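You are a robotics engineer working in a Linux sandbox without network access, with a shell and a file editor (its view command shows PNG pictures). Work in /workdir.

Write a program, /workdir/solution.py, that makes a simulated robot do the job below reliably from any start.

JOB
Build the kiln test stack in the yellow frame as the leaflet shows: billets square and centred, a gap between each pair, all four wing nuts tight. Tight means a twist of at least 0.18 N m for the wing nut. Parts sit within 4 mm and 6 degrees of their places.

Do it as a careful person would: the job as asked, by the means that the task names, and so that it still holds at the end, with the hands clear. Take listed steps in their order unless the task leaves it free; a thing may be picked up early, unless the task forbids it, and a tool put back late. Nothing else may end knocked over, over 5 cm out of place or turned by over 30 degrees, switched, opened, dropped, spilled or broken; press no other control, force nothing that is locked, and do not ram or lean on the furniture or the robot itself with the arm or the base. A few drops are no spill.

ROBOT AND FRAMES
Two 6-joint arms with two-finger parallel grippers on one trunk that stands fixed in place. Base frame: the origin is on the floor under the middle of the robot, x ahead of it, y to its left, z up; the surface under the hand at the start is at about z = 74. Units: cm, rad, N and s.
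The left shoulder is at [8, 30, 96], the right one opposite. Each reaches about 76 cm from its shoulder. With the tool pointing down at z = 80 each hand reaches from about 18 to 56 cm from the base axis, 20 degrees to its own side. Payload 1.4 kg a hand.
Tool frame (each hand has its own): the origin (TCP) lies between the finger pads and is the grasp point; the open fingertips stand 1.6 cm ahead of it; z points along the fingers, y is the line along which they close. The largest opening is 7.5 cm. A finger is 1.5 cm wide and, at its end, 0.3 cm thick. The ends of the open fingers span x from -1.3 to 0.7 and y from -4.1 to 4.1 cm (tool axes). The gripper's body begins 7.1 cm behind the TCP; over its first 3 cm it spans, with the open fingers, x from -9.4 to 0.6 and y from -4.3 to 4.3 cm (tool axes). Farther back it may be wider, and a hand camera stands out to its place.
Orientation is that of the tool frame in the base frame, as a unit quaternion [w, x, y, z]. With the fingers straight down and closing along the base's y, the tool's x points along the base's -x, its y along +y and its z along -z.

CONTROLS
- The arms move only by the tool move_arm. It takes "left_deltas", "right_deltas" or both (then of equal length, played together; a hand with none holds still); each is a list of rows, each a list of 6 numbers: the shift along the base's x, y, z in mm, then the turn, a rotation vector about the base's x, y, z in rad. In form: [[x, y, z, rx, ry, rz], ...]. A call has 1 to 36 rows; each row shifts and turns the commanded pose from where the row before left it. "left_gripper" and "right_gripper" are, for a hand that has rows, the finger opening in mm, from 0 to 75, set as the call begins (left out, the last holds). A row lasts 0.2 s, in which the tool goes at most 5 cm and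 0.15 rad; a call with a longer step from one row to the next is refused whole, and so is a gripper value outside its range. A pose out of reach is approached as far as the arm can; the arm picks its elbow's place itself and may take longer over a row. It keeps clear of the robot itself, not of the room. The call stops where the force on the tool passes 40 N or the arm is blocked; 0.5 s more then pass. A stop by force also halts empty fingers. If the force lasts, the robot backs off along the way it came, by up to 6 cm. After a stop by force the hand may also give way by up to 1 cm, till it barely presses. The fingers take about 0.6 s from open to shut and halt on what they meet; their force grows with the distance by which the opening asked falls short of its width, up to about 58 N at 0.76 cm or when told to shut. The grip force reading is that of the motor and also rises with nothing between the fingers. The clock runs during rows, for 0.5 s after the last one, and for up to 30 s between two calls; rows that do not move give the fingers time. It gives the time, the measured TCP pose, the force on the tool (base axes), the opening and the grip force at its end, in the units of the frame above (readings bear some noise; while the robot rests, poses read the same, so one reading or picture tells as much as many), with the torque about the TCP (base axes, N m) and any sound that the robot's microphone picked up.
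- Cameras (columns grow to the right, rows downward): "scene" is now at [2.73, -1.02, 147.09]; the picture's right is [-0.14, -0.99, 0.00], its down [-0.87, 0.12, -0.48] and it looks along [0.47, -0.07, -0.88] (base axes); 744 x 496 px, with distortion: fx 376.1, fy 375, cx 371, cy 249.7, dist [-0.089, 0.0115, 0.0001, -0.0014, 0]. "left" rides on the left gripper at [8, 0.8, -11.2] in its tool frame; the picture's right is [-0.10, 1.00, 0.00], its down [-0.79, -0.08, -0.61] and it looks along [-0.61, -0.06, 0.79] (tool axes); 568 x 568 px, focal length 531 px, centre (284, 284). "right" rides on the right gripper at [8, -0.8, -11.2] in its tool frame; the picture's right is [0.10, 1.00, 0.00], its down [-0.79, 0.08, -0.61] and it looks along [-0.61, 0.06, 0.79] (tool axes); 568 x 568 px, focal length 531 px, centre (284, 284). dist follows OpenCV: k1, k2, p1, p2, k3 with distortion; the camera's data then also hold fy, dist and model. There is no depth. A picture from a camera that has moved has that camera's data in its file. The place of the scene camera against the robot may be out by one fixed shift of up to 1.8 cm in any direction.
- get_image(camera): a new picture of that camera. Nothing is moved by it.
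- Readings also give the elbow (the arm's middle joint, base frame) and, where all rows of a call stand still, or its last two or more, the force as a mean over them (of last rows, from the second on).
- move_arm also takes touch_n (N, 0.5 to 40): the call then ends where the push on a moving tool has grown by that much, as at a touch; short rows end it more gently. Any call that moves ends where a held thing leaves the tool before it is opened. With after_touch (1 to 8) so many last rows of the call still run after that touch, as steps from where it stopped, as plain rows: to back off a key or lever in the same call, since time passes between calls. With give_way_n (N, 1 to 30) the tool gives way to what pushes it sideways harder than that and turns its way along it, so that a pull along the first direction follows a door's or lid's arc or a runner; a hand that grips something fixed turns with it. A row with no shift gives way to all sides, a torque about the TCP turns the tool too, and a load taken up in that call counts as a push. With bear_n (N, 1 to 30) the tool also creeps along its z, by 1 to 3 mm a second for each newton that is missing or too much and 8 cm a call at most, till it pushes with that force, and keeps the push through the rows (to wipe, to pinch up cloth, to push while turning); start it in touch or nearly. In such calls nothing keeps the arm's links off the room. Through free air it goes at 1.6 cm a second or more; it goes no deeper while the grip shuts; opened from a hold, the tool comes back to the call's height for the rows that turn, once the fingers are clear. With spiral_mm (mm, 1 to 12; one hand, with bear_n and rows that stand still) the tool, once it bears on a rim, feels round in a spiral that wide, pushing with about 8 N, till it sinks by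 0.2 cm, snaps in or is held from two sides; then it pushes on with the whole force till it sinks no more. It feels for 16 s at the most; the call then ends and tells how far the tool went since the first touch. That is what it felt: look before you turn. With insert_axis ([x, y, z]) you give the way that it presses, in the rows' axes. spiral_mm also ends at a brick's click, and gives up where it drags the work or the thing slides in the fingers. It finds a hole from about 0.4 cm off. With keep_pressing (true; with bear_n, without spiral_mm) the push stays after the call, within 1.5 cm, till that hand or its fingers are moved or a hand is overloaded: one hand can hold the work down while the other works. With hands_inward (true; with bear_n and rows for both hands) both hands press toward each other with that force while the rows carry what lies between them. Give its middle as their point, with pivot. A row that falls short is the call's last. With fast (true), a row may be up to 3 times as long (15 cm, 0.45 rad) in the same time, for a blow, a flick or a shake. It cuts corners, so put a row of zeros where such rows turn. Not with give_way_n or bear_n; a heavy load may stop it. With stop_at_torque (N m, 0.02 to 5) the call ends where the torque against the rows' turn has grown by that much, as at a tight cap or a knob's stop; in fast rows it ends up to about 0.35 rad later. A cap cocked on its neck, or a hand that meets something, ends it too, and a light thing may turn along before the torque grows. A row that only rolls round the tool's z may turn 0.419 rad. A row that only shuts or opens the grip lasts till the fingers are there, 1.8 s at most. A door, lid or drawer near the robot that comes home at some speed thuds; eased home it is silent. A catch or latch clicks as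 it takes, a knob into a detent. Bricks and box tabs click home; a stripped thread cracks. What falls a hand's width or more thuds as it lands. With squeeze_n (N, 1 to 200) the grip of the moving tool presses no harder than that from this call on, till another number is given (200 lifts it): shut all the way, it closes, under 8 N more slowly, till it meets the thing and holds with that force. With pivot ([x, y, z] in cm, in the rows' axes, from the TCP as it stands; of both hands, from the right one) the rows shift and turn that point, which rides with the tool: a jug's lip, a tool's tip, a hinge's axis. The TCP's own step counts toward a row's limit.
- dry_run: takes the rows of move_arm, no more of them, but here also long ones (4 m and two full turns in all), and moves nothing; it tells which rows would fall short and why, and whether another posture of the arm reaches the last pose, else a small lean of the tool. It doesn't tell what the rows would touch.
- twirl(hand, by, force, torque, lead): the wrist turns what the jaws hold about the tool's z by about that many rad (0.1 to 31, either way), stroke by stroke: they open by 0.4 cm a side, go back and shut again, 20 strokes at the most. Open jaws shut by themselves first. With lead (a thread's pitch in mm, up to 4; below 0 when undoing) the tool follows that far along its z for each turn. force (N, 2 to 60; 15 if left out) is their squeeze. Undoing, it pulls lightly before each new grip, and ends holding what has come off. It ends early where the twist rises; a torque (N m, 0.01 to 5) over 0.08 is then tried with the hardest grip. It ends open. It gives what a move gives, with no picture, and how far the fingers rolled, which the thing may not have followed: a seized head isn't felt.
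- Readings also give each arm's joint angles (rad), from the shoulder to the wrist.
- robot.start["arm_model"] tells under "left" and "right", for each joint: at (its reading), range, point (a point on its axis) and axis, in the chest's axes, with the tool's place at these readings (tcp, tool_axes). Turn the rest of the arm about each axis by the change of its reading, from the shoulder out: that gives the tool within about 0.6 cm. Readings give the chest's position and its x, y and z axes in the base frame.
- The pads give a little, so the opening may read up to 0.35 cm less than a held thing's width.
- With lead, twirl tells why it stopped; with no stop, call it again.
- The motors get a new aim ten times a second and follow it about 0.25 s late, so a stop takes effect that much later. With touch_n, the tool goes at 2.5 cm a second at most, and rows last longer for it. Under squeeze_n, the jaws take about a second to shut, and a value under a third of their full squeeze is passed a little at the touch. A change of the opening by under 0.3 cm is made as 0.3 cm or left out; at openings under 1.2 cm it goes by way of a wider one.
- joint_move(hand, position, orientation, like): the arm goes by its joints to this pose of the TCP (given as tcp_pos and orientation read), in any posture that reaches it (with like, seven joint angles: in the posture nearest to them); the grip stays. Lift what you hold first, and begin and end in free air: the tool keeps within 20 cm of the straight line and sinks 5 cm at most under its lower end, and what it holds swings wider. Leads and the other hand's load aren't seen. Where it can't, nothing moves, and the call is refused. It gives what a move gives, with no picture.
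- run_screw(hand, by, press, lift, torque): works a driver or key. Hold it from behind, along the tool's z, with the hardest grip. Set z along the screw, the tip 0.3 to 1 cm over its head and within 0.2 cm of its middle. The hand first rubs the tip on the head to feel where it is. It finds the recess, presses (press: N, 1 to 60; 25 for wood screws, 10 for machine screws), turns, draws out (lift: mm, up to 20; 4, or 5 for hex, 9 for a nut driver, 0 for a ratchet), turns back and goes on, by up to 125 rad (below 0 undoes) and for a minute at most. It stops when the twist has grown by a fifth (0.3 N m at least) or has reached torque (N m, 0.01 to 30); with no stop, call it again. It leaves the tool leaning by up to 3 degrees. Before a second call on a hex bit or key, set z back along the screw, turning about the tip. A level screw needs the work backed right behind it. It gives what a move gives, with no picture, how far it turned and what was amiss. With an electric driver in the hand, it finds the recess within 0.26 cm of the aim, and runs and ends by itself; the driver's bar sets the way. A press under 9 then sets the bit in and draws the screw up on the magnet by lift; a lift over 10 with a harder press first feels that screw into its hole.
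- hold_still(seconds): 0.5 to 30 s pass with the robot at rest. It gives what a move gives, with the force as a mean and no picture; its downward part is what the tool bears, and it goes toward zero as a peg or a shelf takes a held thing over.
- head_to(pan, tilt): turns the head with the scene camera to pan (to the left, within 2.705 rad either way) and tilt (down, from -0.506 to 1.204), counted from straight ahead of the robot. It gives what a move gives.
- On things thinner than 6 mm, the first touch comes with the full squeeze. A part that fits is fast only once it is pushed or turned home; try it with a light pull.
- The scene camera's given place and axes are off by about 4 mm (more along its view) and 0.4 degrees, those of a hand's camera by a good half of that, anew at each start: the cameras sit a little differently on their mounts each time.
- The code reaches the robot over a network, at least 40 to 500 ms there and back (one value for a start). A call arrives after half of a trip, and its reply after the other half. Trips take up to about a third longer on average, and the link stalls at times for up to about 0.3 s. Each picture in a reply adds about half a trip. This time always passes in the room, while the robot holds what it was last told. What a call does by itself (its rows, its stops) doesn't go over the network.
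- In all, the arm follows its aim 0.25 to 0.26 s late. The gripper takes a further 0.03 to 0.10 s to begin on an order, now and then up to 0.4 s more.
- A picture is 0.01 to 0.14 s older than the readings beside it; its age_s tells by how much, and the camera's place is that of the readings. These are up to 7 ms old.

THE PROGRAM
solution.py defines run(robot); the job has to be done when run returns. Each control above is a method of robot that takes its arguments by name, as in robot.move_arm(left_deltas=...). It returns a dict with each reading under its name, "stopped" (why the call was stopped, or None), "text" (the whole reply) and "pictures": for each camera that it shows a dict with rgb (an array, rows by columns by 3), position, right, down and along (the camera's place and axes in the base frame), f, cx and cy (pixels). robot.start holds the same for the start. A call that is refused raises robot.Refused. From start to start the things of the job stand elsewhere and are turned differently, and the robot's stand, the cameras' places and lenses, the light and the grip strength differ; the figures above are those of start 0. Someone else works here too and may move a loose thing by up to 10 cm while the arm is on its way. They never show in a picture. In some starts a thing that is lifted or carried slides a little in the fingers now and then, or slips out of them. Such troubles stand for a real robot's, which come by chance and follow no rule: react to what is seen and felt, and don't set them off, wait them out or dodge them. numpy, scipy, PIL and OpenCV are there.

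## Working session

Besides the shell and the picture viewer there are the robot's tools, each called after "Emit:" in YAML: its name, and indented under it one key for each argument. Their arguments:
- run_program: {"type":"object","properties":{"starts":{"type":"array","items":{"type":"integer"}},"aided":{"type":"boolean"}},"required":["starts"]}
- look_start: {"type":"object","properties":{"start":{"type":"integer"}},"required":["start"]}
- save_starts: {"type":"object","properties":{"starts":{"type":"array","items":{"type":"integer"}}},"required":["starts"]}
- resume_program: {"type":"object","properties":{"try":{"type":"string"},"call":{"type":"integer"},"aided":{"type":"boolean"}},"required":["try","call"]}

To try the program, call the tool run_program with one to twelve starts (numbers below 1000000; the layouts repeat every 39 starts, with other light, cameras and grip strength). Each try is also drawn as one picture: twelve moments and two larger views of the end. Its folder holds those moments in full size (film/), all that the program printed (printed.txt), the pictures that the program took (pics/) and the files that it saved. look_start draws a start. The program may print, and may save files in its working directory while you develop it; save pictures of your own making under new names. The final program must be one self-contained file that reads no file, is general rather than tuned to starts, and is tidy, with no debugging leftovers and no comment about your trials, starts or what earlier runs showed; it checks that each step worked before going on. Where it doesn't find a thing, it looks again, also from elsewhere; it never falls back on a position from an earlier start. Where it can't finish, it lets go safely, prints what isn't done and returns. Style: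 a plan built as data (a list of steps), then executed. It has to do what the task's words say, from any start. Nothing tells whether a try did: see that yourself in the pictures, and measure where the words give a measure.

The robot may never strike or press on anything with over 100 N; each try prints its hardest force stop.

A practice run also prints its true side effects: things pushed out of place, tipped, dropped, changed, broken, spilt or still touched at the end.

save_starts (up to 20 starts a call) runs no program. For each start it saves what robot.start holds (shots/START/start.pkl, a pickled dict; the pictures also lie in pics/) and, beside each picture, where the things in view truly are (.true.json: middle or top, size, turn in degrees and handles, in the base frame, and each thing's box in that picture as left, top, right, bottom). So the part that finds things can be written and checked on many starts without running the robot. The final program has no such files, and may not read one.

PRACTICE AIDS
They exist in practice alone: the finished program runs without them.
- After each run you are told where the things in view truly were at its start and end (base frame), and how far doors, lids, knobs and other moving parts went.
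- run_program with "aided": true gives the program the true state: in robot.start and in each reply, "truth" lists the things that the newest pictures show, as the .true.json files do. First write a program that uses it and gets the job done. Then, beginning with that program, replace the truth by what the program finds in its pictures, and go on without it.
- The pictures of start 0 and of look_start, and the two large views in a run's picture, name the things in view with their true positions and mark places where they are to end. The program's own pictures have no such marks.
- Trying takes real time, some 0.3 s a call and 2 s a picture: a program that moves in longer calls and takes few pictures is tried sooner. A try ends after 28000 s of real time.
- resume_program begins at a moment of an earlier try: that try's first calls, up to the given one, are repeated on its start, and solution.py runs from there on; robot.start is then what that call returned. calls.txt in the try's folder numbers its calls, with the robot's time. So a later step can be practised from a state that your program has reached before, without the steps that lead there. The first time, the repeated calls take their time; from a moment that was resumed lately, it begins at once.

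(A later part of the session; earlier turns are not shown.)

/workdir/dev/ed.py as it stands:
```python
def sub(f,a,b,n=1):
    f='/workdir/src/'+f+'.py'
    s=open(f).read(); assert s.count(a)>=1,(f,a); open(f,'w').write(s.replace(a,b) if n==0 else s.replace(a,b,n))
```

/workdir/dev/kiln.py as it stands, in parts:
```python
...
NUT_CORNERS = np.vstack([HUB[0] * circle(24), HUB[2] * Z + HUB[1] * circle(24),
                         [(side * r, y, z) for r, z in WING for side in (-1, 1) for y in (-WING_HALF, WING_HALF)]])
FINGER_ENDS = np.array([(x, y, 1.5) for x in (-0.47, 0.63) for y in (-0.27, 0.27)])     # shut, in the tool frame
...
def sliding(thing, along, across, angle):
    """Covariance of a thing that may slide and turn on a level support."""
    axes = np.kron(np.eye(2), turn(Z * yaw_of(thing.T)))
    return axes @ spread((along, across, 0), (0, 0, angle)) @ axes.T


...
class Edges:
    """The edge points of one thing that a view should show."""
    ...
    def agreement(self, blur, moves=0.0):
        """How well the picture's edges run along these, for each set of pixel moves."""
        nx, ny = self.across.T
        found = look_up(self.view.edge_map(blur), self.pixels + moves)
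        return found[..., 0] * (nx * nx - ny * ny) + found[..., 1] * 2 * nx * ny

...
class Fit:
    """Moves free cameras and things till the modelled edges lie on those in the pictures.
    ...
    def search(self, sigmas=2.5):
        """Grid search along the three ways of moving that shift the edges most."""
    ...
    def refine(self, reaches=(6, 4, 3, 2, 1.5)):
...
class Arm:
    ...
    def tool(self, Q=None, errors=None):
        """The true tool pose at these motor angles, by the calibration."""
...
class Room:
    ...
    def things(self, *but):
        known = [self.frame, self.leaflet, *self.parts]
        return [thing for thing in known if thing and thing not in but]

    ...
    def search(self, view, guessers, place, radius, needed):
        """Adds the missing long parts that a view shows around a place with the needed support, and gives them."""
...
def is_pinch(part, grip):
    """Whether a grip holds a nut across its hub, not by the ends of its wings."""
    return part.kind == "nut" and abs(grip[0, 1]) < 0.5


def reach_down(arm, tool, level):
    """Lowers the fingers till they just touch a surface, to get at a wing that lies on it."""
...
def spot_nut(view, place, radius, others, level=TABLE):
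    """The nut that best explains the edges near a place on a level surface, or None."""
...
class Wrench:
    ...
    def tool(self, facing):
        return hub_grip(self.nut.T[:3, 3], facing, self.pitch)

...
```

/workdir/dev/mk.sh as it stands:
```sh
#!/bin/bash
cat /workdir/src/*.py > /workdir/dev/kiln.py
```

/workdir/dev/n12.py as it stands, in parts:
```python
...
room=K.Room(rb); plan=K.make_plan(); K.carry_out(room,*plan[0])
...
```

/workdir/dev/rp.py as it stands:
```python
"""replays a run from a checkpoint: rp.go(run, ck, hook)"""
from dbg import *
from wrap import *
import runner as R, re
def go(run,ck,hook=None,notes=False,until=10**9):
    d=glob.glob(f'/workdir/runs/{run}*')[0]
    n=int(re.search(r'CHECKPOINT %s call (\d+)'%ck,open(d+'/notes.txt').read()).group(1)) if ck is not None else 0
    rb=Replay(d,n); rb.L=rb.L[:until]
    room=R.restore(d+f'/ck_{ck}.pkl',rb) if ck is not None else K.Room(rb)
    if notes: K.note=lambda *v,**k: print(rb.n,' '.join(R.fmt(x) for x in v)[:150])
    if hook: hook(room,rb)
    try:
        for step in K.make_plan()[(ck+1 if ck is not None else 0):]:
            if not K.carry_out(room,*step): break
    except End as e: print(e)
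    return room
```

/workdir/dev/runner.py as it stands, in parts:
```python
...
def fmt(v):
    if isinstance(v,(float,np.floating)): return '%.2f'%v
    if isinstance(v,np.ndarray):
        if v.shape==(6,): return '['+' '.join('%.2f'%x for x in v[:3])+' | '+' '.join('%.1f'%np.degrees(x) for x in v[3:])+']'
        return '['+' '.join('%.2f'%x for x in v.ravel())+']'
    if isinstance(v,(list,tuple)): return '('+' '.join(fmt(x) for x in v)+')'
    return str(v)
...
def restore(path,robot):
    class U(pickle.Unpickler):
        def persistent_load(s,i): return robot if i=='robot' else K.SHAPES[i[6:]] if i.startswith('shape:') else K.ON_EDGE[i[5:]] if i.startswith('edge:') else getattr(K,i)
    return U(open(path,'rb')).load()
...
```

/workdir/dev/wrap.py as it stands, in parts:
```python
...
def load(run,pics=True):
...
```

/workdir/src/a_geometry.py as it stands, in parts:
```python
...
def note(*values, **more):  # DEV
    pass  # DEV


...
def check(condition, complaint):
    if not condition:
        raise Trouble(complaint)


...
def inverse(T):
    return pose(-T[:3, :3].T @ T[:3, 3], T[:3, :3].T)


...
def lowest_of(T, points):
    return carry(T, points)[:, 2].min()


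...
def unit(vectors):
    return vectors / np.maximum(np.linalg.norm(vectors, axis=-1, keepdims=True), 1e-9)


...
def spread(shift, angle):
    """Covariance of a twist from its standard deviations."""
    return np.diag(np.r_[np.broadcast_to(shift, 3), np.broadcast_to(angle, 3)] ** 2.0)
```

View /workdir/dev/m.png

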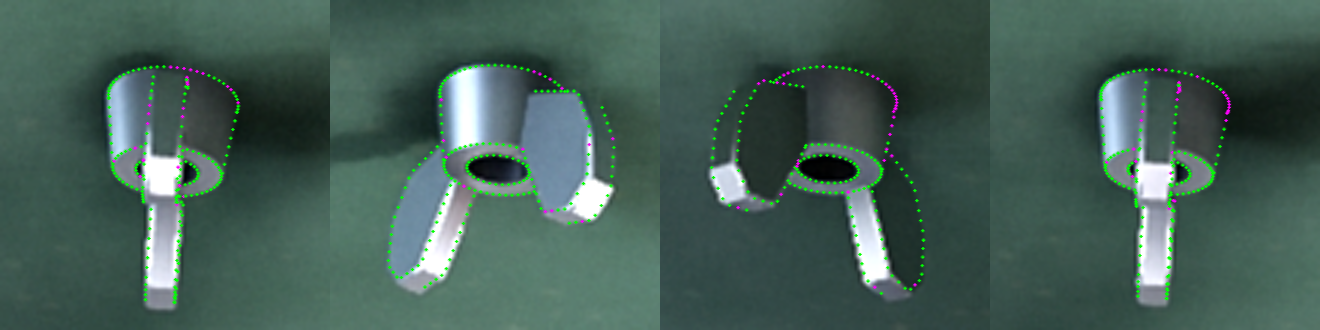

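```bash
cd /workdir; for f in runs/03[5-9]*/notes.txt runs/04[01]*/notes.txt; do grep -B8 " reached " $f | awk -v f=$(basename $(dirname $f)) '/nut move/{p=$4" "$6" "$7} / reached /{print f,p,$5,$NF}'; done | tr -d '[]' | awk '{printf "%s %s x%.0f y%.0f dz %s F %s | ", $1,$2,$3,$4,$5,$6; if(NR%2==0) print ""}' | head -60
```

```text
040_start200 right x57 y-37 dz 0.14 F 0.30 | 040_start200 right x55 y-36 dz 0.27 F 1.60 | 
040_start200 right x55 y-38 dz 0.35 F 1.80 | 040_start200 right x30 y-37 dz 0.19 F 6.00 | 
040_start200 right x30 y-37 dz 0.28 F 3.40 | 040_start200 right x31 y-38 dz 0.32 F 2.60 | 
040_start201 left x37 y36 dz 0.31 F 3.10 | 040_start201 left x43 y41 dz 0.29 F 2.50 | 
040_start201 right x36 y-50 dz 0.06 F 2.00 | 040_start203 right x33 y-66 dz 0.23 F 1.70 | 
040_start203 right x32 y-64 dz 0.33 F 1.00 | 040_start203 right x39 y-69 dz 0.28 F 0.40 | 
040_start203 right x49 y-42 dz 0.24 F 1.70 | 040_start204 right x34 y-59 dz 0.05 F 1.40 | 
040_start204 right x23 y-62 dz 0.22 F 2.00 | 040_start205 right x37 y-48 dz 0.12 F 3.60 | 
040_start205 right x36 y-49 dz 0.21 F 3.00 | 040_start205 right x20 y-54 dz 0.18 F 5.70 | 
040_start207 right x49 y-54 dz 0.01 F 3.00 | 
```

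```bash
cd /workdir; cat src/z_plan.py; cat src/k_turning.py
```

```text
# ---------------------------------------------------------------- after a setback

def put_back(room, arm):
    """Lays the held part down where it was taken from."""
    part = arm.held
    if room.frame.distance(part.T[:3, 3]) < 8:
        arm.line(raised(arm.tool(), max(0.5, TABLE + ROD_TOP + 3 - part.T[2, 3])))
    room.travel(arm, arm.solve(raised(arm.taken_at, HOVER - 1))[0])
    arm.line(raised(arm.taken_at, 0.1), 0.8)
    let_go(arm, part.T, HOVER)


def free_hands(room):
    """Empties the hands and draws them up from whatever they touch."""
    for arm in room.arms:
        part = arm.held
        if part and arm.opening < 0.3:
            room.forget(part)
            arm.held = part = None
        if part:
            arm.hold(part)
            put_back(room, arm)
        elif not arm.is_parked():
            arm.relax()
            if arm.opening > 0.1:
                arm.set_fingers(arm.opening + 1.0)
            arm.line(raised(arm.tool(), 4))


def look_at(room, place, distance, choice):
    """Takes a hand's camera to one of the vantages of a place. Gives the arm, or None if none gets there."""
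    options = vantages(room, place, distance)
    if options:
        arm, q = options[(room.setbacks - 1 + choice) % len(options)]
        room.go(arm, q, 7.5)
        return arm


def examine(room, part, views):
    """Finds out how a part lies that has turned up somewhere new, adding views from close by to the given ones."""
    for choice in range(2):
        arm = look_at(room, part.T[:3, 3], 33, choice)
        if not arm or not part.fallen and room.find_again(arm, part, 0.88):
            return
        views = [*views, room.look(arm)]
        support, found = locate(part, views, room.things(part))
        note("examined", part.kind, support, found.fallen, is_on_edge(found), found.T[:3, 3], np.degrees(tip_of(found.T)), view=views[-1], things=[found])
        if support > (0.87, 0.74)[choice]:
            room.parts[room.parts.index(part)] = found
            return
    if part.fallen:
        room.forget(part)


def search_frame(room):
    """Looks for a wing nut that has dropped on the stack or on the frame's plate."""
    top, plate = BAR_TOP - HEIGHT["bar"], TABLE + PLATE[2]
    for x, levels in ((0, (top, BAR_TOP)), (-ROD_X, (plate,)), (ROD_X, (plate,))):
        place = carry(room.frame.T, (x, 0, levels[0] - TABLE))
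        arm = look_at(room, place, 27, 0)
        view = arm and room.look(arm)
        for level in levels if arm else ():
            nut = spot_nut(view, place, 11, room.things(), level)
            if nut:
                return room.parts.append(nut)


def look_around(room):
    """Finds the loose parts anew, with a hand's camera where the head's doesn't show them."""
    before = [part for part in room.parts if not part.fallen]
    nut_lost = room.missing("nut") and len(room.landmarks()) > 2
    views = room.survey()
    if nut_lost and (room.setbacks > 1 or any(room.frame.distance(place) < 10 for place in room.last_seen)):
        search_frame(room)
    behind = [carry(room.frame.T, (18, y, 0)) for y in (0, 14, -14)]
    for part in [part for part in room.parts if part.kind != "nut"]:
        if not any(old.kind == part.kind and norm(old.T[:3, 3] - part.T[:3, 3]) < 1.0 for old in before):
            examine(room, part, views)
    for place in room.last_seen + behind:
        arm = any(map(room.missing, COUNTS)) and look_at(room, np.r_[place[:2], TABLE], 34, 0)
        if arm:
            view = room.look(arm)
            for part in room.search(view, [flat_guesses, fallen_guesses], place, 22, 0.68):
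                examine(room, part, [view, *views])
            spots = TablePlan(view, room.things(), room.table).spots()
            room.parts += room.nuts_at([(score / 3, spot) for score, spot in spots if norm((spot - place)[:2]) < 18])
            note("searched", [kind for kind in COUNTS if room.missing(kind)], view=view, things=room.parts)


def recover(room):
    """Gets back to where a step can begin: hands empty, parts flat on the table, the top billets true."""
    free_hands(room)
    look_around(room)
    for _ in range(4):
        fallen = [part for part in room.parts if part.fallen]
        if fallen:
            part = max(fallen, key=lambda part: part.T[2, 3])
            lay_flat(room, part)
            if part not in room.parts:
                look_around(room)
    height = max((part.T[2, 3] for part in room.parts if part.placed), default=0)
    if room.top_billets and height < room.top_billets[1][2, 3] + 0.5:
        true_up(room, *room.top_billets)


# ---------------------------------------------------------------- the plan

BILLET_X = 3.7
ATTEMPTS = 7


def get_ready(room, kind):
    room.survey()
    for arm in room.arms:
        room.calibrate(arm)


def clear_hands(room, kind):
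    for arm in room.arms:
        room.park(arm)


def make_plan():
    """The leaflet's steps: what each is, its action, the kind of part, and places in the frame's own axes."""
    plan, level = [("find the parts", get_ready, None, [])], RAIL[2]
    for kind in ("red", "sticker", "green", "sticker", "blue", "bar"):
        z = level + HEIGHT[kind] / 2
        level += HEIGHT[kind]
        if kind in ("sticker", "bar"):
            plan += [("thread on a " + kind, stack_part, kind, [flat(0, side * ROD_Y, z)]) for side in (1, -1)]
        else:
            places = [flat(side * BILLET_X, 0, z, np.pi / 2) for side in (1, -1)]
            plan += [("lay a %s billet" % kind, stack_part, kind, [place]) for place in places]
            plan += [("true up the %s billets" % kind, true_up, kind, places)]
    rods = [flat(x * ROD_X, y * ROD_Y, ROD_TOP) for y in (1, -1) for x in (1, -1)]
    for rod in rods:
        plan += [("set on a wing nut", bring_nut, "nut", [rod]), ("run down a wing nut", run_down, "nut", [rod])]
    plan += [("tighten a wing nut", tighten, "nut", [rod]) for rod in rods[::-1]]
    return plan + [("clear the hands", clear_hands, None, [])]


def carry_out(room, name, action, kind, places):
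    """Does one step of the plan, with new attempts after setbacks. Tells whether it is done."""
    for room.setbacks in range(ATTEMPTS):
        try:
            if room.setbacks:
                recover(room)
            action(room, kind, *[room.frame.T @ place for place in places])
            return True
        except (Trouble, room.robot.Refused) as trouble:
            print("%s: %s" % (name, trouble))
            note("TROUBLE", name, trouble)
    return False


def give_up(room, steps):
    for _ in range(3):
        try:
            free_hands(room)
            clear_hands(room, None)
            break
        except (Trouble, room.robot.Refused) as trouble:
            print("letting go:", trouble)
    print("Not done: %s, and the %d steps after it." % (steps[0][0], len(steps) - 1))


def run(robot):
    room, plan = Room(robot), make_plan()
    for index, step in enumerate(plan):
        if not carry_out(room, *step):
            return give_up(room, plan[index:])
    print("The stack is built and its four wing nuts are tight.")
# ---------------------------------------------------------------- turning the wing nuts

THREAD_PITCH = 0.125
BAR_TOP = TABLE + 14.8
WIDE = 6.4          # the opening with which the fingers go back round the wings
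TIGHT = 0.45        # N m; well over the job's 0.18, as the joints' friction shows in the reading
LAG = 0.5           # how far the wings may lag behind a grip on the hub
STROKES = ((np.pi, 0.13, 0), (np.pi / 2, LAG, 3), (np.pi / 2, 0.26, 7), (np.pi / 2, 0.13, 10))     # turn, room beyond it, cost
CLUTCH = 36         # N; a squeeze that lets the hub slip once the nut is tight


def see_on_rod(room, arm, nut):
    """Measures how a nut's wings stand. Its height is kept from the count of turns unless that is far out."""
    view, counted = arm.look(), nut.T
    moves = np.stack(np.meshgrid(*[np.arange(-24, 25, 2)] * 2), -1).reshape(-1, 1, 2)
    scores = {}
    for yaw in np.arange(0, np.pi, np.pi / 24):
        edges = Edges(view, Thing("nut", flat(*counted[:3, 3], yaw)), room.things(nut), 5)
        scores[yaw] = edges.agreement(1, moves).sum(1).max() / max(len(edges.points), 60)
    nut.T = flat(*counted[:3, 3], max(scores, key=scores.get))
    found = arm.fit(view, [nut, *room.landmarks()], {nut: spread((0.03, 0.03, 0.2), (0.005, 0.005, 0.06))}, room.things(), 0.55)
    note("on rod", found, max(scores.values()), nut.T[:3, 3] - (*counted[:2, 3], BAR_TOP), np.degrees(yaw_of(nut.T)), "expected", counted[2, 3] - BAR_TOP, np.degrees(yaw_of(counted)) % 180, view=view, things=[nut, *room.landmarks()])
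    height = nut.T[2, 3] if abs(nut.T[2, 3] - counted[2, 3]) > 0.25 else counted[2, 3]
    nut.T = flat(*counted[:2, 3], height, yaw_of(nut.T)) if found else counted
    return found


class Wrench:
    """One arm that turns a nut clockwise, in strokes of a half or a quarter turn that all end at one facing.

    The fingers hold the hub with the wings between them, or else the ends of the wings."""

    def __init__(self, cost, arm, nut, pitch, end, stroke, spare):
        self.cost, self.arm, self.nut, self.pitch = cost, arm, nut, pitch
        self.end, self.stroke, self.spare = end, stroke, spare

    def tool(self, facing):
        return hub_grip(self.nut.T[:3, 3], facing, self.pitch)

    def facing(self):
        return self.end + wrapped(facing_of(self.arm.tool()) - self.end - 1) + 1

    def swing(self, facing, speed, **options):
        here = self.facing()
        facings = np.linspace(here, facing, int(abs(facing - here) / speed) + 2)[1:]
        return self.arm.follow(self.arm.solve([self.tool(facing) for facing in facings])[0], **options)

    def approach(self, room):
        for share in (0.6, 0.2, 0.9):
            room.go(self.arm, self.arm.solve(raised(self.tool(self.end + share * self.stroke), 2.8))[0], WIDE)
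            if see_on_rod(room, self.arm, self.nut):
                return check(self.arm.line(self.tool(self.facing())), "the fingers met something")
        if self.nut.T[2, 3] > BAR_TOP + 0.6:
            room.forget(self.nut)
        raise Trouble("the wing nut doesn't show on its rod")

    def go_back(self, room):
        """Opens and swings to where the fingers are square to the wings, with the longest way to go.

        A grip on the hub leaves the wings some play, so a grip on their ends needs a look first."""
        if self.stroke < np.pi and not self.by_ends():
            self.arm.set_fingers(WIDE)
            see_on_rod(room, self.arm, self.nut)
        latest = self.end + self.stroke + (LAG if self.stroke < np.pi else self.spare)
        start = min(latest - (latest - yaw_of(self.nut.T)) % self.stroke, self.end + self.stroke + self.spare)
        check(self.swing(start, 0.135, opening=WIDE, wait=int(self.arm.opening < NUT_OPENING)), "the fingers caught on the wing nut")
        self.arm.settle(self.tool(start), 0.2, tries=2)

    def by_ends(self):
        return self.arm.opening > 3.3

    def turn_to(self, facing, speed, squeeze=200):
        """Turns the nut with the fingers shut on it."""
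        before, wait = self.facing(), int(self.arm.opening > NUT_OPENING)
        done = self.swing(facing, speed, opening=0, squeeze_n=squeeze, touching=True, wait=wait)
        x, y, z = self.nut.T[:3, 3]
        self.nut.T = flat(x, y, z - THREAD_PITCH * (before - self.facing()) / (2 * np.pi), self.facing() + self.by_ends() * np.pi / 2)
        note("turned", np.degrees(before - self.facing()), twist_between(self.tool(facing), self.arm.tool()), self.arm.opening, self.arm.force, "M", self.twist(), "h", z - BAR_TOP, self.arm.reply["time"], "stop" * (not done))
        check(done or "left the tool" in self.arm.reply["text"], "the hand was stopped on the wing nut")

    def check_grip(self):
        check(1.1 < self.arm.opening < 1.9 or self.by_ends(), "the fingers don't sit square on the wing nut")

    def twist(self):
        lever = (self.arm.tool()[:3, 3] - self.nut.T[:3, 3]) / 100
        return self.arm.torque[2] + np.cross(lever, self.arm.force)[2]

    def tightens(self):
        """Makes one stroke in steps, and tells whether the nut got tight.

        A light grip on the hub gives way before the thread can be harmed. The wings' ends are
        held hard and turned in short steps, so that they never slip out of the fingers."""
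        self.turn_to(self.facing() - 0.02, 0.05)
        self.check_grip()
        by_ends, twists = self.by_ends(), [self.twist()]
        while self.facing() > self.end + 0.05:
            step = (0.12 if max(twists) < 0.25 else 0.075) if by_ends else (0.28 if twists[-1] < 0.17 else 0.14)
            self.turn_to(max(self.end, self.facing() - step), 0.1, 200 if by_ends else CLUTCH)
            twists.append(self.twist())
            giving_way = not by_ends and self.arm.opening > 1.72
            if min(twists[-2:]) > TIGHT or giving_way and max(twists[-2:]) > TIGHT:
                return True
            self.check_grip()
        return False

    def leave(self):
        self.arm.relax()
        self.arm.set_fingers(WIDE)
        self.arm.line(raised(self.arm.tool(), 2.8), 2.5)


def plan_wrench(room, nut):
    wrenches = []
    step = np.pi / 24
    others = room.things(nut, room.frame)
    for arm, pitch in itertools.product(room.arms, (0, 0.15, 0.3, 0.45, 0.6, 0.7, 0.8, 0.87)):
        facings = bearing_of(arm, nut.T) + step * np.arange(-15, 16)
        Q, reached = arm.solve([[raised(hub_grip(nut.T[:3, 3], facing, pitch), up) for up in (BAR_TOP - nut.T[2, 3], 3)] for facing in facings])
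        usable = reached.all(1) & (Q[:, 0, 2] > STRAIGHT_ELBOW - 0.08)
        if usable.any():
            usable[usable] = arm_clearance(arm, Q[usable, 0], others, WIDE) > -0.1
        costs = np.where(usable, tightness(arm, Q).max(1), np.inf) + 4 * pitch + 0.5 * arm.is_parked() + room.variety()
        for stroke, spare, extra in STROKES:
            count = round((stroke + spare) / step) + 1
            for first in range(len(facings) - count + 1):
                cost = costs[first:first + count].max() + 0.02 * abs(first + count // 2 - 15) + extra
                wrenches.append(Wrench(cost, arm, nut, pitch, facings[first] + step / 2, stroke, spare))
    wrench = cheapest(wrenches)
    check(wrench, "no hand has room to turn the wing nut")
    note("wrench", wrench.arm.side, wrench.cost, wrench.pitch, np.degrees(wrench.end), np.degrees(wrench.stroke), wrench.spare)
    return wrench


def run_down(room, kind, goal):
    """Screws a nut down to just above the bar. Tightened alone, it would lever up the bar's other end."""
    nut = bring_nut(room, kind, goal)
    wrench = plan_wrench(room, nut)
    for _ in range(4):
        wrench.approach(room)
        while nut.T[2, 3] > BAR_TOP + 0.05:
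            wrench.go_back(room)
            left = 2 * np.pi * (nut.T[2, 3] - BAR_TOP - 0.04) / THREAD_PITCH
            wrench.turn_to(max(wrench.end, wrench.facing() - left), 0.135)
            wrench.check_grip()
            check(wrench.twist() < TIGHT or nut.T[2, 3] < BAR_TOP + 0.25, "the wing nut jams above the bar")
        wrench.leave()
        if see_on_rod(room, wrench.arm, nut) and nut.T[2, 3] < BAR_TOP + 0.05:
            return
    raise Trouble("the wing nut doesn't go down its rod")


def tighten(room, kind, goal):
    """Turns a nut on till it is seated and withstands the twist."""
    wrench = plan_wrench(room, room.placed_at(kind, goal))
    wrench.approach(room)
    for _ in range(round(7 * np.pi / wrench.stroke)):
        wrench.go_back(room)
        if wrench.tightens():
            return wrench.leave()
    raise Trouble("the wing nut doesn't get tight")
```

```bash
cd /workdir; tail -qn1 runs/040_start20*/printed.txt; tail -qn1 runs/040_start20*/calls.txt | cut -c1-100; free -m; nproc; cd dev; cat > e1.py <<'E'
from ed import sub
sub('j_nuts','''        fit = Fit([view], [nut], {nut: spread((0.25, 0.25, 0.2), (0, 0, 0.15)) + rocking(nut)}, others, spacing=3).search(2).refine()
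        edges = Edges(view, nut, others, 3)
        score = edges.agreement(1).sum() / max(len(edges.points), 110)
        ray = nut.T[:3, 3] - view.T[:3, 3]
''','''        ray = unit(nut.T[:3, 3] - view.T[:3, 3])
        doubt = spread((0.25, 0.25, 0.2), (0, 0, 0.15)) + rocking(nut) + moving(0.3 * ray / ray[2])
        fit = Fit([view], [nut], {nut: doubt}, others, spacing=3).search(2).refine()
        edges = Edges(view, nut, others, 3)
        score = edges.agreement(1).sum() / max(len(edges.points), 110)
        ray = nut.T[:3, 3] - view.T[:3, 3]
''')
sub('c_vision','''def rocking(nut):''','''def moving(shift):
    """Covariance of a thing that may be off by about this shift, either way."""
    twist = np.r_[shift, 0, 0, 0]
    return np.outer(twist, twist)


def rocking(nut):''')
sub('j_nuts','''        if found:
            room.parts = [part for part in room.parts if part not in near] + found
            return
''','''        if found:
            arm.fit(view, found, {seen: sliding(seen, 1.5, 1.5, 0.1) + rocking(seen) for seen in found}, room.things(*near))
            room.parts = [part for part in room.parts if part not in near] + found
            return
''')
sub('g_scene','''        """Measures how the held part sits in the fingers."""
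        view, part''','''        """Measures how the held part sits in the fingers, unless they hide it."""
        if is_pinch(arm.held, inverse(arm.grip)):
            return
        view, part''')
sub('h_parts','''    check(lowest_of(arm.tool(), FINGER_ENDS) < level + 0.6, "the fingers met something")
''','')
sub('h_parts','''        reach_down(arm, tool, lowest_of(part.T, NUT_CORNERS))
''','''        level = lowest_of(part.T, NUT_CORNERS)
        reach_down(arm, tool, level)
        check(lowest_of(arm.tool(), FINGER_ENDS) < level + 0.6 + 0.15 * room.setbacks, "the fingers met something")
''')
E
python3 e1.py; grep -n "reach_down\|def tumbling" -A6 ../src/i_nearer.py ../src/d_finding.py | head -40; cd ..; bash dev/mk.sh; cd dev; cat > n14.py <<'E'
from rp import *
D=R.restore('/tmp/n12.pkl',None)
K.note=lambda *v,**k: print(' '.join(R.fmt(x) for x in v)[:150])
for n,view,place,radius,others in D[::2]:
    t=time.time(); K.spot_nut(view,place,radius,others); print(time.time()-t)
E
python3 n14.py
```

```text
cpu 146 s, mem 298 MB
cpu 106 s, mem 281 MB
cpu 110 s, mem 321 MB
cpu 160 s, mem 311 MB
cpu 77 s, mem 297 MB
cpu 83 s, mem 272 MB
cpu 81 s, mem 310 MB
cpu 164 s, mem 291 MB
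1538 3477.7 s move_arm
1445 2567.8 s move_arm
270 688.8 s move_arm
862 1957.1 s move_arm
876 1824.0 s move_arm
1021 2027.1 s move_arm
974 2131.4 s move_arm
1982 3561.4 s move_arm
               total        used        free      shared  buff/cache   available
Mem:            3984         331        3268          13         627        3652
Swap:              0           0           0
2
../src/d_finding.py:110:def tumbling(part, eye, size):
../src/d_finding.py-111-    """Covariance of a part that may lie anyhow, its distance from the eye being least sure."""
../src/d_finding.py-112-    ray = np.r_[unit(part.T[:3, 3] - eye), 0, 0, 0]
../src/d_finding.py-113-    return size ** 2 * (sliding(part, 1.0, 0.5, 0.06) + np.outer(ray, ray) * 2.5 ** 2 + spinning(part, 0.24, 0) + spinning(part, 0.13, 1))
../src/d_finding.py-114-
../src/d_finding.py-115-
../src/d_finding.py-116-def is_borne(part, things, slack):
nut 0.53 (0.90 172) [57.22 -65.83 74.00] 145.78 0.00 -0.00
1.0182361602783203
nut 0.52 (0.90 175) [57.68 -64.43 74.00] 145.30 0.00 -0.00
0.9808647632598877
nut 0.48 (0.81 158) [56.26 -66.62 74.00] 146.00 0.00 -0.00
1.0063230991363525
nut 0.50 (0.85 164) [57.52 -65.97 74.00] 145.90 0.00 -0.00
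0.9797654151916504
nut 0.61 (0.82 177) [33.59 -67.44 74.86] 89.91 89.70 -3.14
1.080495834350586
```

```bash
cd /workdir/dev; python3 - <<'E'
from wrap import *
import collections
for r in ('040_start204','040_start207','041_start202','042_start14'):
    s,L=load(r); T=collections.defaultdict(list)
    for n,name,k,rr,t in L: T[name].append(t)
    print(r,{k:(len(v),round(sum(v)),round(np.median(v),2)) for k,v in T.items()}, L[-1][3].get('time'))
E
cat ../src/d_finding.py
```

```text
040_start204 {'move_arm': (724, 2365, np.float64(2.7)), 'get_image': (152, 192, np.float64(1.15))} 1824.0
040_start207 {'move_arm': (1585, 4517, np.float64(1.97)), 'get_image': (394, 474, np.float64(1.12)), 'head_to': (3, 5, np.float64(1.76))} 3561.4
041_start202 {'move_arm': (40, 99, np.float64(1.73)), 'get_image': (16, 24, np.float64(1.42)), 'head_to': (2, 4, np.float64(1.78))} None
042_start14 {'move_arm': (56, 151, np.float64(2.13)), 'get_image': (27, 43, np.float64(1.61))} 176.9
# ---------------------------------------------------------------- finding things by colour

def between(value, low, high, soft=0.05):
    return np.clip(np.minimum(value - low, high - value) / (2 * soft) + 0.5, 0, 1)


def materials(view):
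    """For each material a picture of how much each pixel looks like it, from 0 to 1."""
    if view.materials:
        return view.materials
    tone = np.log(cv2.GaussianBlur(view.rgb, (0, 0), 0.9) + 4)
    light, red, blue = tone[..., 1], tone[..., 0] - tone[..., 1], tone[..., 2] - tone[..., 1]
    green = -(red + blue) / 2
    mat = (green > 0.08) & (red < 0.05) & (blue < 0.05) & (view.hidden == 0)
    usual = np.median(green[mat]) if mat.sum() > 2000 else 0.2
    share = cv2.GaussianBlur(mat.astype(np.float32), (0, 0), 20)
    level = np.median(light[mat]) if mat.sum() > 2000 else np.median(light) - 0.3
    light = light - (cv2.GaussianBlur(light * mat, (0, 0), 20) + 0.02 * level) / (share + 0.02)
    view.materials = {
        "table": between(green, 0.5 * usual, 5, 0.03) * between(red, -2, 0.1),
        "yellow": between(red, 0.1, 0.7) * between(blue, -5, -0.68),
        "wood": between(red, 0.1, 0.72) * between(blue, -0.62, -0.08) * between(light, 0.0, 5, 0.1),
        "red": between(red - 0.5 * np.abs(blue), 0.6, 5),
        "green": between(green, usual + 0.1, 5) * between(red, -3, 0.05),
        "blue": between(red, -3, 0.1) * between(blue, 0.28, 5),
        "sticker": between(red, -0.03, 0.29) * between(blue, -0.2, 0.09) * between(light, 0.35, 5, 0.15),
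        "paper": between(red, -0.11, 0.3) * between(tone[..., 1] - level, -0.3, 5, 0.15),
        "bar": between(red, -0.13, 0.32) * between(blue, -0.05, 0.45) * between(light, -5, -0.1, 0.15),
    }
    return view.materials


def patterns(kind):
    """Patches (material, weight, x, y, length, width) that make up a thing's top face."""
    if kind == "frame":
        length, width = 2 * PLATE[0], 2 * PLATE[1]
        return [("yellow", 1.0, 0, 0, length, width)] + [
            ("yellow", -0.25, x, y, dx, dy) for s in (-1, 1)
            for x, y, dx, dy in ((s * (length / 2 + 1.5), 0, 2, width), (0, s * (width / 2 + 1.5), length, 2))]
    if kind == "leaflet":
        return [("paper", 0.5, 1, 0, 2, 42), ("paper", 0.5, 5, 0, 10, 46), ("paper", -0.8, -1.5, 0, 2, 42)]
    if kind in ("sticker", "bar"):
        length, width = STRIP
        return [(kind, 1.0, 0, 0, length, width - 0.4)] + [
            patch for s in (-1, 1) for patch in ((kind, -0.4, 0, s * (width / 2 + 1.8), length, 1.0),
                                                 (kind, -0.1, s * (length / 2 + 1.0), 0, 1.5, width))]
    length, width = BILLET
    return [("wood", 0.5, 0, 0, length - 2, width - 0.4)] + [
        (kind, 0.35, s * (length / 2 - PAINT / 2), 0, PAINT, width - 0.6) for s in (-1, 1)]


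def candidates(view, kind, top, area, count, yaws, cell=0.25, known=()):
    """Likely places (score, x, y, yaw) of a thing whose top face lies level at height top.

    area is (x, y, radius). The picture is warped to a plan view for each yaw and the
    thing's patches are summed over it."""
    looks = materials(view)
    size = 2 * int((area[2] + 14) / cell) + 1
    line = (np.arange(size) - size // 2) * cell
    gx, gy = np.meshgrid(line, line)
    ground = np.dstack([gx + area[0], gy + area[1], np.full_like(gx, top)])
    pixels, seen = view.project(ground), view.shows(ground, 0)
    parts = patterns(kind)
    free = view.covered_by(known) == 0
    plans = {name: np.where(seen, interpolate((looks[name] * free).astype(np.float32), pixels), np.float32(0.3))
             for name in {part[0] for part in parts}}
    best, best_yaw = np.full((size, size), -1, np.float32), np.zeros((size, size))
    for yaw in yaws:
        warp = cv2.getRotationMatrix2D((size // 2, size // 2), np.degrees(yaw), 1)
        turned = {name: cv2.warpAffine(plan, warp, (size, size)) for name, plan in plans.items()}
        score = np.zeros((size, size), np.float32)
        for name, weight, x, y, length, width in parts:
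            mean = cv2.blur(turned[name], (int(length / cell) | 1, int(width / cell) | 1))
            score += weight * np.roll(mean, (-round(y / cell), -round(x / cell)), (0, 1))
        score = cv2.warpAffine(score, warp, (size, size), flags=cv2.WARP_INVERSE_MAP | cv2.INTER_LINEAR)
        best_yaw[score > best] = yaw
        best = np.maximum(best, score)
    best[np.hypot(gx, gy) > area[2]] = -1
    found = []
    for _ in range(count):
        at = np.unravel_index(best.argmax(), best.shape)
        x, y, yaw = gx[at], gy[at], best_yaw[at]
        found.append((float(best[at]), x + area[0], y + area[1], yaw))
        along, across = (gx - x) * np.cos(yaw) + (gy - y) * np.sin(yaw), (gy - y) * np.cos(yaw) - (gx - x) * np.sin(yaw)
        best[(np.abs(along) < 14) & (np.abs(across) < (2.2 if kind in ("sticker", "bar") else 4.5))] = -1
    return found


def overlaps(thing, others):
    middles = carry(thing.T, part_spheres(thing)[:, :3])
    return any(other.distance(middles).min() < 0.2 for other in others if other.kind != "leaflet")


YAWS = np.arange(0, np.pi, np.pi / 60)


def flat_guesses(view, kind, count, known, area):
    """Parts of a kind that may lie flat on the table, by colour and then by edges: (merit, support, part)."""
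    guesses = []
    for score, x, y, yaw in candidates(view, kind, TABLE + HEIGHT[kind], area, count, YAWS, 1 / 3, known):
        if score > (0.35 if kind in ("sticker", "bar") else 0.55):
            part = Thing(kind, flat(x, y, TABLE + HEIGHT[kind] / 2, yaw))
            support, points = Fit([view], [part], {part: sliding(part, 1.0, 0.4, 0.04)}, known, spacing=3).best(3, 0.85).support()
            note("candidate", kind, score, support, points, part.T)
            if points > 30 and score + support > 1.28:
                guesses.append((support + 0.5 * score, support, part))
    return guesses


def tumbling(part, eye, size):
    """Covariance of a part that may lie anyhow, its distance from the eye being least sure."""
    ray = np.r_[unit(part.T[:3, 3] - eye), 0, 0, 0]
    return size ** 2 * (sliding(part, 1.0, 0.5, 0.06) + np.outer(ray, ray) * 2.5 ** 2 + spinning(part, 0.24, 0) + spinning(part, 0.13, 1))


def is_borne(part, things, slack):
    """Whether a part rests on the table or on some of the things, rather than in the air or under the table."""
    spheres = part_spheres(part)
    gap = clearance(carry(part.T, spheres[:, :3]), spheres[:, 3], [thing for thing in things if thing.kind != "leaflet"])
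    return lowest_of(part.T, corners_of(part)) > TABLE - slack and gap < slack


def fallen_guesses(view, kind, count, known, area):
    """Like flat_guesses, for a part that may lie on its edge, aslant or on other things."""
    guesses, eye = [], view.T[:3, 3]
    paper = [thing for thing in known if thing.kind == "leaflet"]
    for top in TABLE + HEIGHT[kind] + np.array([1, 5, 10]):
        for (score, x, y, yaw), shape in itertools.product(candidates(view, kind, top, area, count, YAWS, 1 / 3, paper), (SHAPES[kind], ON_EDGE[kind])):
            part = Thing(kind, flat(x, y, top - shape.boxes[0, 1, 2], yaw), shape)
            if score > 0.25 and not any(other.kind == kind and norm(np.subtract(*view.project(np.array([other.T[:3, 3], part.T[:3, 3]])))) < 6 for other in known):
                support, points = Fit([view], [part], {part: tumbling(part, eye, 1)}, known, spacing=3).best(5, 0.92).support()
                note("fallen", kind, is_on_edge(part), score, support, points, part.T[:3, 3], np.degrees(turn_vector(flat(0, 0, 0, -yaw_of(part.T))[:3, :3] @ part.T[:3, :3])))
                part.fallen = True
                if points > 60 and score + support > 1.2 and is_borne(part, known, 0.04 * norm(part.T[:3, 3] - eye)):
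                    guesses.append((support + 0.5 * score - 0.04, support, part))
    return guesses


def likeness(view, kind, known):
    """How much each pixel looks like a part of a kind, from -1 to 1. What known things cover tells less."""
    looks = materials(view)
    own = looks[kind] if kind in ("sticker", "bar") else np.maximum(looks[kind], looks["wood"])
    own = np.where(view.covered_by([thing for thing in known if thing.kind != "frame"]) > 0, own - 0.7, 2 * own - 1)
    return cv2.GaussianBlur(own.astype(np.float32), (0, 0), 1.0)


def skin(half):
    """Points spread over the faces of a box, and for each the normal times its share of the area."""
    lines = [(np.arange(count) + 0.5) / count * 2 - 1 for count in (16, 4, 3)]
    points, normals = [], []
    for axis, side in itertools.product(range(3), (-1, 1)):
        face = list(itertools.product(*lines[:axis], [side], *lines[axis + 1:]))
        points += face
        normals += [side * np.eye(3)[axis] * half.prod() / half[axis] / len(face)] * len(face)
    return np.array(points) * half, np.array(normals)


def cover_colours(part, views, known):
    """Moves a part till its silhouettes cover as much of its colours, and as little else, as they can."""
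    random, maps = np.random.default_rng(0), [likeness(view, part.kind, known) for view in views]
    body, normals = skin(part.shape.boxes[0, 1])
    mean, doubt = np.zeros(6), tumbling(part, views[0].T[:3, 3], 1.4)
    for _ in range(16):
        twists = random.multivariate_normal(mean, doubt, 300)
        turns = (Rotation.from_rotvec(twists[:, 3:]).as_matrix() @ part.T[:3, :3]).swapaxes(1, 2)
        points = body @ turns + (part.T[:3, 3] + twists[:, :3])[:, None]
        scores = -20 * np.maximum(TABLE - points[..., 2].min(1), 0)
        for view, own in zip(views, maps):
            rays = points - view.T[:3, 3]
            areas = np.abs((normals @ turns * rays).sum(2)) / np.linalg.norm(rays, axis=2) ** 3 * norm(part.T[:3, 3] - view.T[:3, 3]) ** 2
            scores += (areas * view.shows(points) * look_up(own, view.project(points))).sum(1)
        best = twists[np.argsort(-scores)[:30]]
        mean, doubt = best.mean(0), 0.3 * doubt + np.cov(best.T)
    part.T = nudged(part.T, mean)


def locate(part, views, known):
    """Fits a part that may lie anyhow to several views at once. Gives the support and the part as found."""
    results = []
    for shape, roll in [(SHAPES[part.kind], roll) for roll in (0, 0.45, -0.45)] + [(ON_EDGE[part.kind], 0)]:
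        guess, cameras = Thing(part.kind, flat(*part.T[:3, 3], yaw_of(part.T)) @ pose(R=turn(X * roll)), shape), [view.T for view in views]
        cover_colours(guess, views, known)
        doubt = spread(0.4, 0.035) + sliding(guess, 0.8, 0, 0) + spinning(guess, 0.1, 0)
        fit = Fit(views, [guess], {guess: doubt, **{view: spread(0.08, 0.001) for view in views}}, known, spacing=4).best(7, 0.9)
        for view, T in zip(views, cameras):
            view.T = T
        note("located", part.kind, is_on_edge(guess), roll, fit.support(), guess.T[:3, 3], np.degrees(turn_vector(flat(0, 0, 0, -yaw_of(guess.T))[:3, :3] @ guess.T[:3, :3])))
        results.append((fit.support()[0] * is_borne(guess, known, 0.7), guess))
    support, guess = max(results, key=lambda result: result[0])
    quarters = round(tip_of(guess.T) / (np.pi / 2))
    on_edge = is_on_edge(guess) != bool(quarters % 2)
    found = Thing(part.kind, guess.T @ pose(R=turn(-X * quarters * np.pi / 2)), ON_EDGE[part.kind] if on_edge else None)
    found.fallen = on_edge or np.abs(carry(found.T, corners_of(found))[::2, 2] - TABLE).max() > 0.45
    if not found.fallen:
        found.T = flat(*found.T[:2, 3], TABLE + HEIGHT[part.kind] / 2, yaw_of(found.T))
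    return support, found


class TablePlan:
    """The table top as the scene camera shows it, on a grid."""

    CELL = 0.25

    def __init__(self, view, known, table=None):
        self.view = view
        gx, gy = np.meshgrid(np.arange(12, 95, self.CELL), np.arange(-95, 95, self.CELL), indexing="ij")
        self.ground = np.dstack([gx, gy, np.full_like(gx, TABLE)])
        covered = cv2.dilate(view.covered_by(known), np.ones((5, 5), np.uint8)) | cv2.dilate(view.hidden, np.ones((7, 7), np.uint8))
        pixels = view.project(self.ground)
        self.colours = interpolate(view.smooth, pixels)
        self.seen = view.shows(self.ground, 0) & (look_up(covered, pixels) == 0)
        self.low, self.high = self.extent(pixels, table)

    def extent(self, pixels, table):
        """The corners of the green top. With those from an earlier view, a mat on a nearby table is left out."""
        green = self.seen & (interpolate(materials(self.view)["table"].astype(np.float32), pixels) > 0.5)
        green = cv2.morphologyEx(green.astype(np.uint8), cv2.MORPH_OPEN, np.ones((9, 9), np.uint8))
        _, labels, stats, _ = cv2.connectedComponentsWithStats(green)
        pieces = 1 + np.flatnonzero(stats[1:, cv2.CC_STAT_AREA] * self.CELL ** 2 > 60)
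        points = self.ground[np.isin(labels, pieces)][:, :2]
        if table:
            points = np.vstack([points[np.abs(points[:, 1] - (table.low[1] + table.high[1]) / 2) < 72], table.low, table.high])
        return points.min(0), points.max(0)

    def on_table(self, points, margin=0.0):
        return ((points[..., :2] > self.low + margin) & (points[..., :2] < self.high - margin)).all(-1)

    def mean(self, values, where, size):
        window = (int(size / self.CELL) | 1,) * 2
        share = cv2.blur(where.astype(np.float32), window)
        return cv2.blur((values * where).astype(np.float32), window) / np.maximum(share, 1e-3)

    def spots(self):
        """Small spots that stand out from the table around them: (score, place), the best first."""
        seen = self.seen & self.on_table(self.ground, 1.0)
        tone = np.log(self.colours + 6)
        change = np.zeros_like(tone)
        plain = seen
        for _ in range(2):
            change = tone - np.dstack([self.mean(tone[..., i], plain, 7) for i in range(3)])
            plain = seen & (np.abs(change).max(2) < 0.2)
        bright = np.maximum(change[..., 0], 2 * (change[..., 0] - change[..., 1]))
        odd = np.clip(bright / 0.4 - 0.4, 0, 1) + 0.3 * np.clip(-change[..., 1] / 0.3 - 0.5, 0, 1)
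        odd *= seen & (self.mean(plain, seen, 7) > 0.3)
        inner, outer = (self.mean(odd, np.ones_like(seen), size) * size ** 2 for size in (4, 9))
        score = inner - 0.6 * (outer - inner)
        found = []
        while len(found) < 8 and score.max() > 0.4:
            at = np.unravel_index(score.argmax(), score.shape)
            near = np.linalg.norm(self.ground - self.ground[at], axis=2)
            middle = np.average(self.ground[near < 3], 0, odd[near < 3])
            found.append((float(score[at]), self.view.on_level(self.view.project(middle), TABLE + 1.0)[0]))
            score[near < 3.5] = 0
        return found


def find_leaflet(view, frame):
    """The leaflet, which leans back from its foot behind the frame."""
    x, y, _ = frame.T[:3, 3]
    score, x, y, _ = candidates(view, "leaflet", TABLE, (x + 26, y, 15), 1, [0.0], cell=0.5)[0]
    leaflet = Thing("leaflet", pose((x, y, TABLE), turn(Y * 0.4)), Shape(boxes=[((0, -21, 0), (0.1, 21, 30.5))]))
    fit = Fit([view], [leaflet], {leaflet: spread((0.4, 4, 0), (0, 0.02, 0.015))}, [frame], spacing=3).best(8, 0.85)
    note("leaflet", score, fit.support(), leaflet.T[:3, 3] - (x, y, TABLE), turn_vector(leaflet.T[:3, :3]))
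    leaflet.shape = Shape(boxes=[((-0.3, -21.5, 0), (2, 21.5, 31.5))])
    return leaflet if score > 0.2 else None
```

```bash
cd /workdir/dev; grep -n "class Trouble" -B2 -A10 ../src/a_geometry.py; sed -n 1,30p ../src/a_geometry.py; cat main_run.py mk.sh; cat > e2.py <<'E'
from ed import sub
sub('z_plan','''        except (Trouble, room.robot.Refused) as trouble:
            print("%s: %s" % (name, trouble))
            note("TROUBLE", name, trouble)
''','''        except (*SETBACKS, room.robot.Refused) as trouble:
            print("%s: %s" % (name, trouble))
            note("TROUBLE", name, trouble)
            isinstance(trouble, Trouble) or __import__("traceback").print_exc(-3, __import__("sys").stdout)  # DEV
''')
sub('z_plan','''        except (Trouble, room.robot.Refused) as trouble:
            print("letting go:", trouble)''','''        except (*SETBACKS, room.robot.Refused) as trouble:
            print("letting go:", trouble)''')
sub('z_plan','''ATTEMPTS = 7
''','''ATTEMPTS = 7
SETBACKS = Trouble, ValueError, IndexError      # the last two where a picture leaves nothing to reckon with
''')
E
python3 e2.py; cd ..; bash dev/mk.sh; cp dev/main_run.py solution.py; (for i in $(seq 1 600); do free -m | awk '/Mem/{print $3}'; sleep 5; done > /tmp/mem.log 2>&1 &)
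```

```text
16-
17-
18:class Trouble(Exception):
19-    """A step went wrong in a way that another attempt may mend."""
20-
21-
22-def check(condition, complaint):
23-    if not condition:
24-        raise Trouble(complaint)
25-
26-
27-# ---------------------------------------------------------------- poses
28-
"""Builds the kiln test stack: billets, stickers, clamp bars and wing nuts.

Lengths are in cm and angles in rad. A pose is a 4 x 4 matrix in the base frame.
"""
import functools
import itertools

import cv2
import numpy as np
from scipy.spatial import ConvexHull
from scipy.spatial.transform import Rotation


def note(*values, **more):  # DEV
    pass  # DEV


class Trouble(Exception):
    """A step went wrong in a way that another attempt may mend."""


def check(condition, complaint):
    if not condition:
        raise Trouble(complaint)


# ---------------------------------------------------------------- poses

X, Y, Z = np.eye(3)
DOWN = np.diag([-1.0, 1.0, -1.0])
import os
for k in ('OMP_NUM_THREADS','OPENBLAS_NUM_THREADS','MKL_NUM_THREADS'): os.environ[k]='1'
import sys; sys.path.insert(0,'/workdir/dev')
import kiln as K, runner as R
def run(robot):
    R.full(robot)
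#!/bin/bash
cat /workdir/src/*.py > /workdir/dev/kiln.py
```

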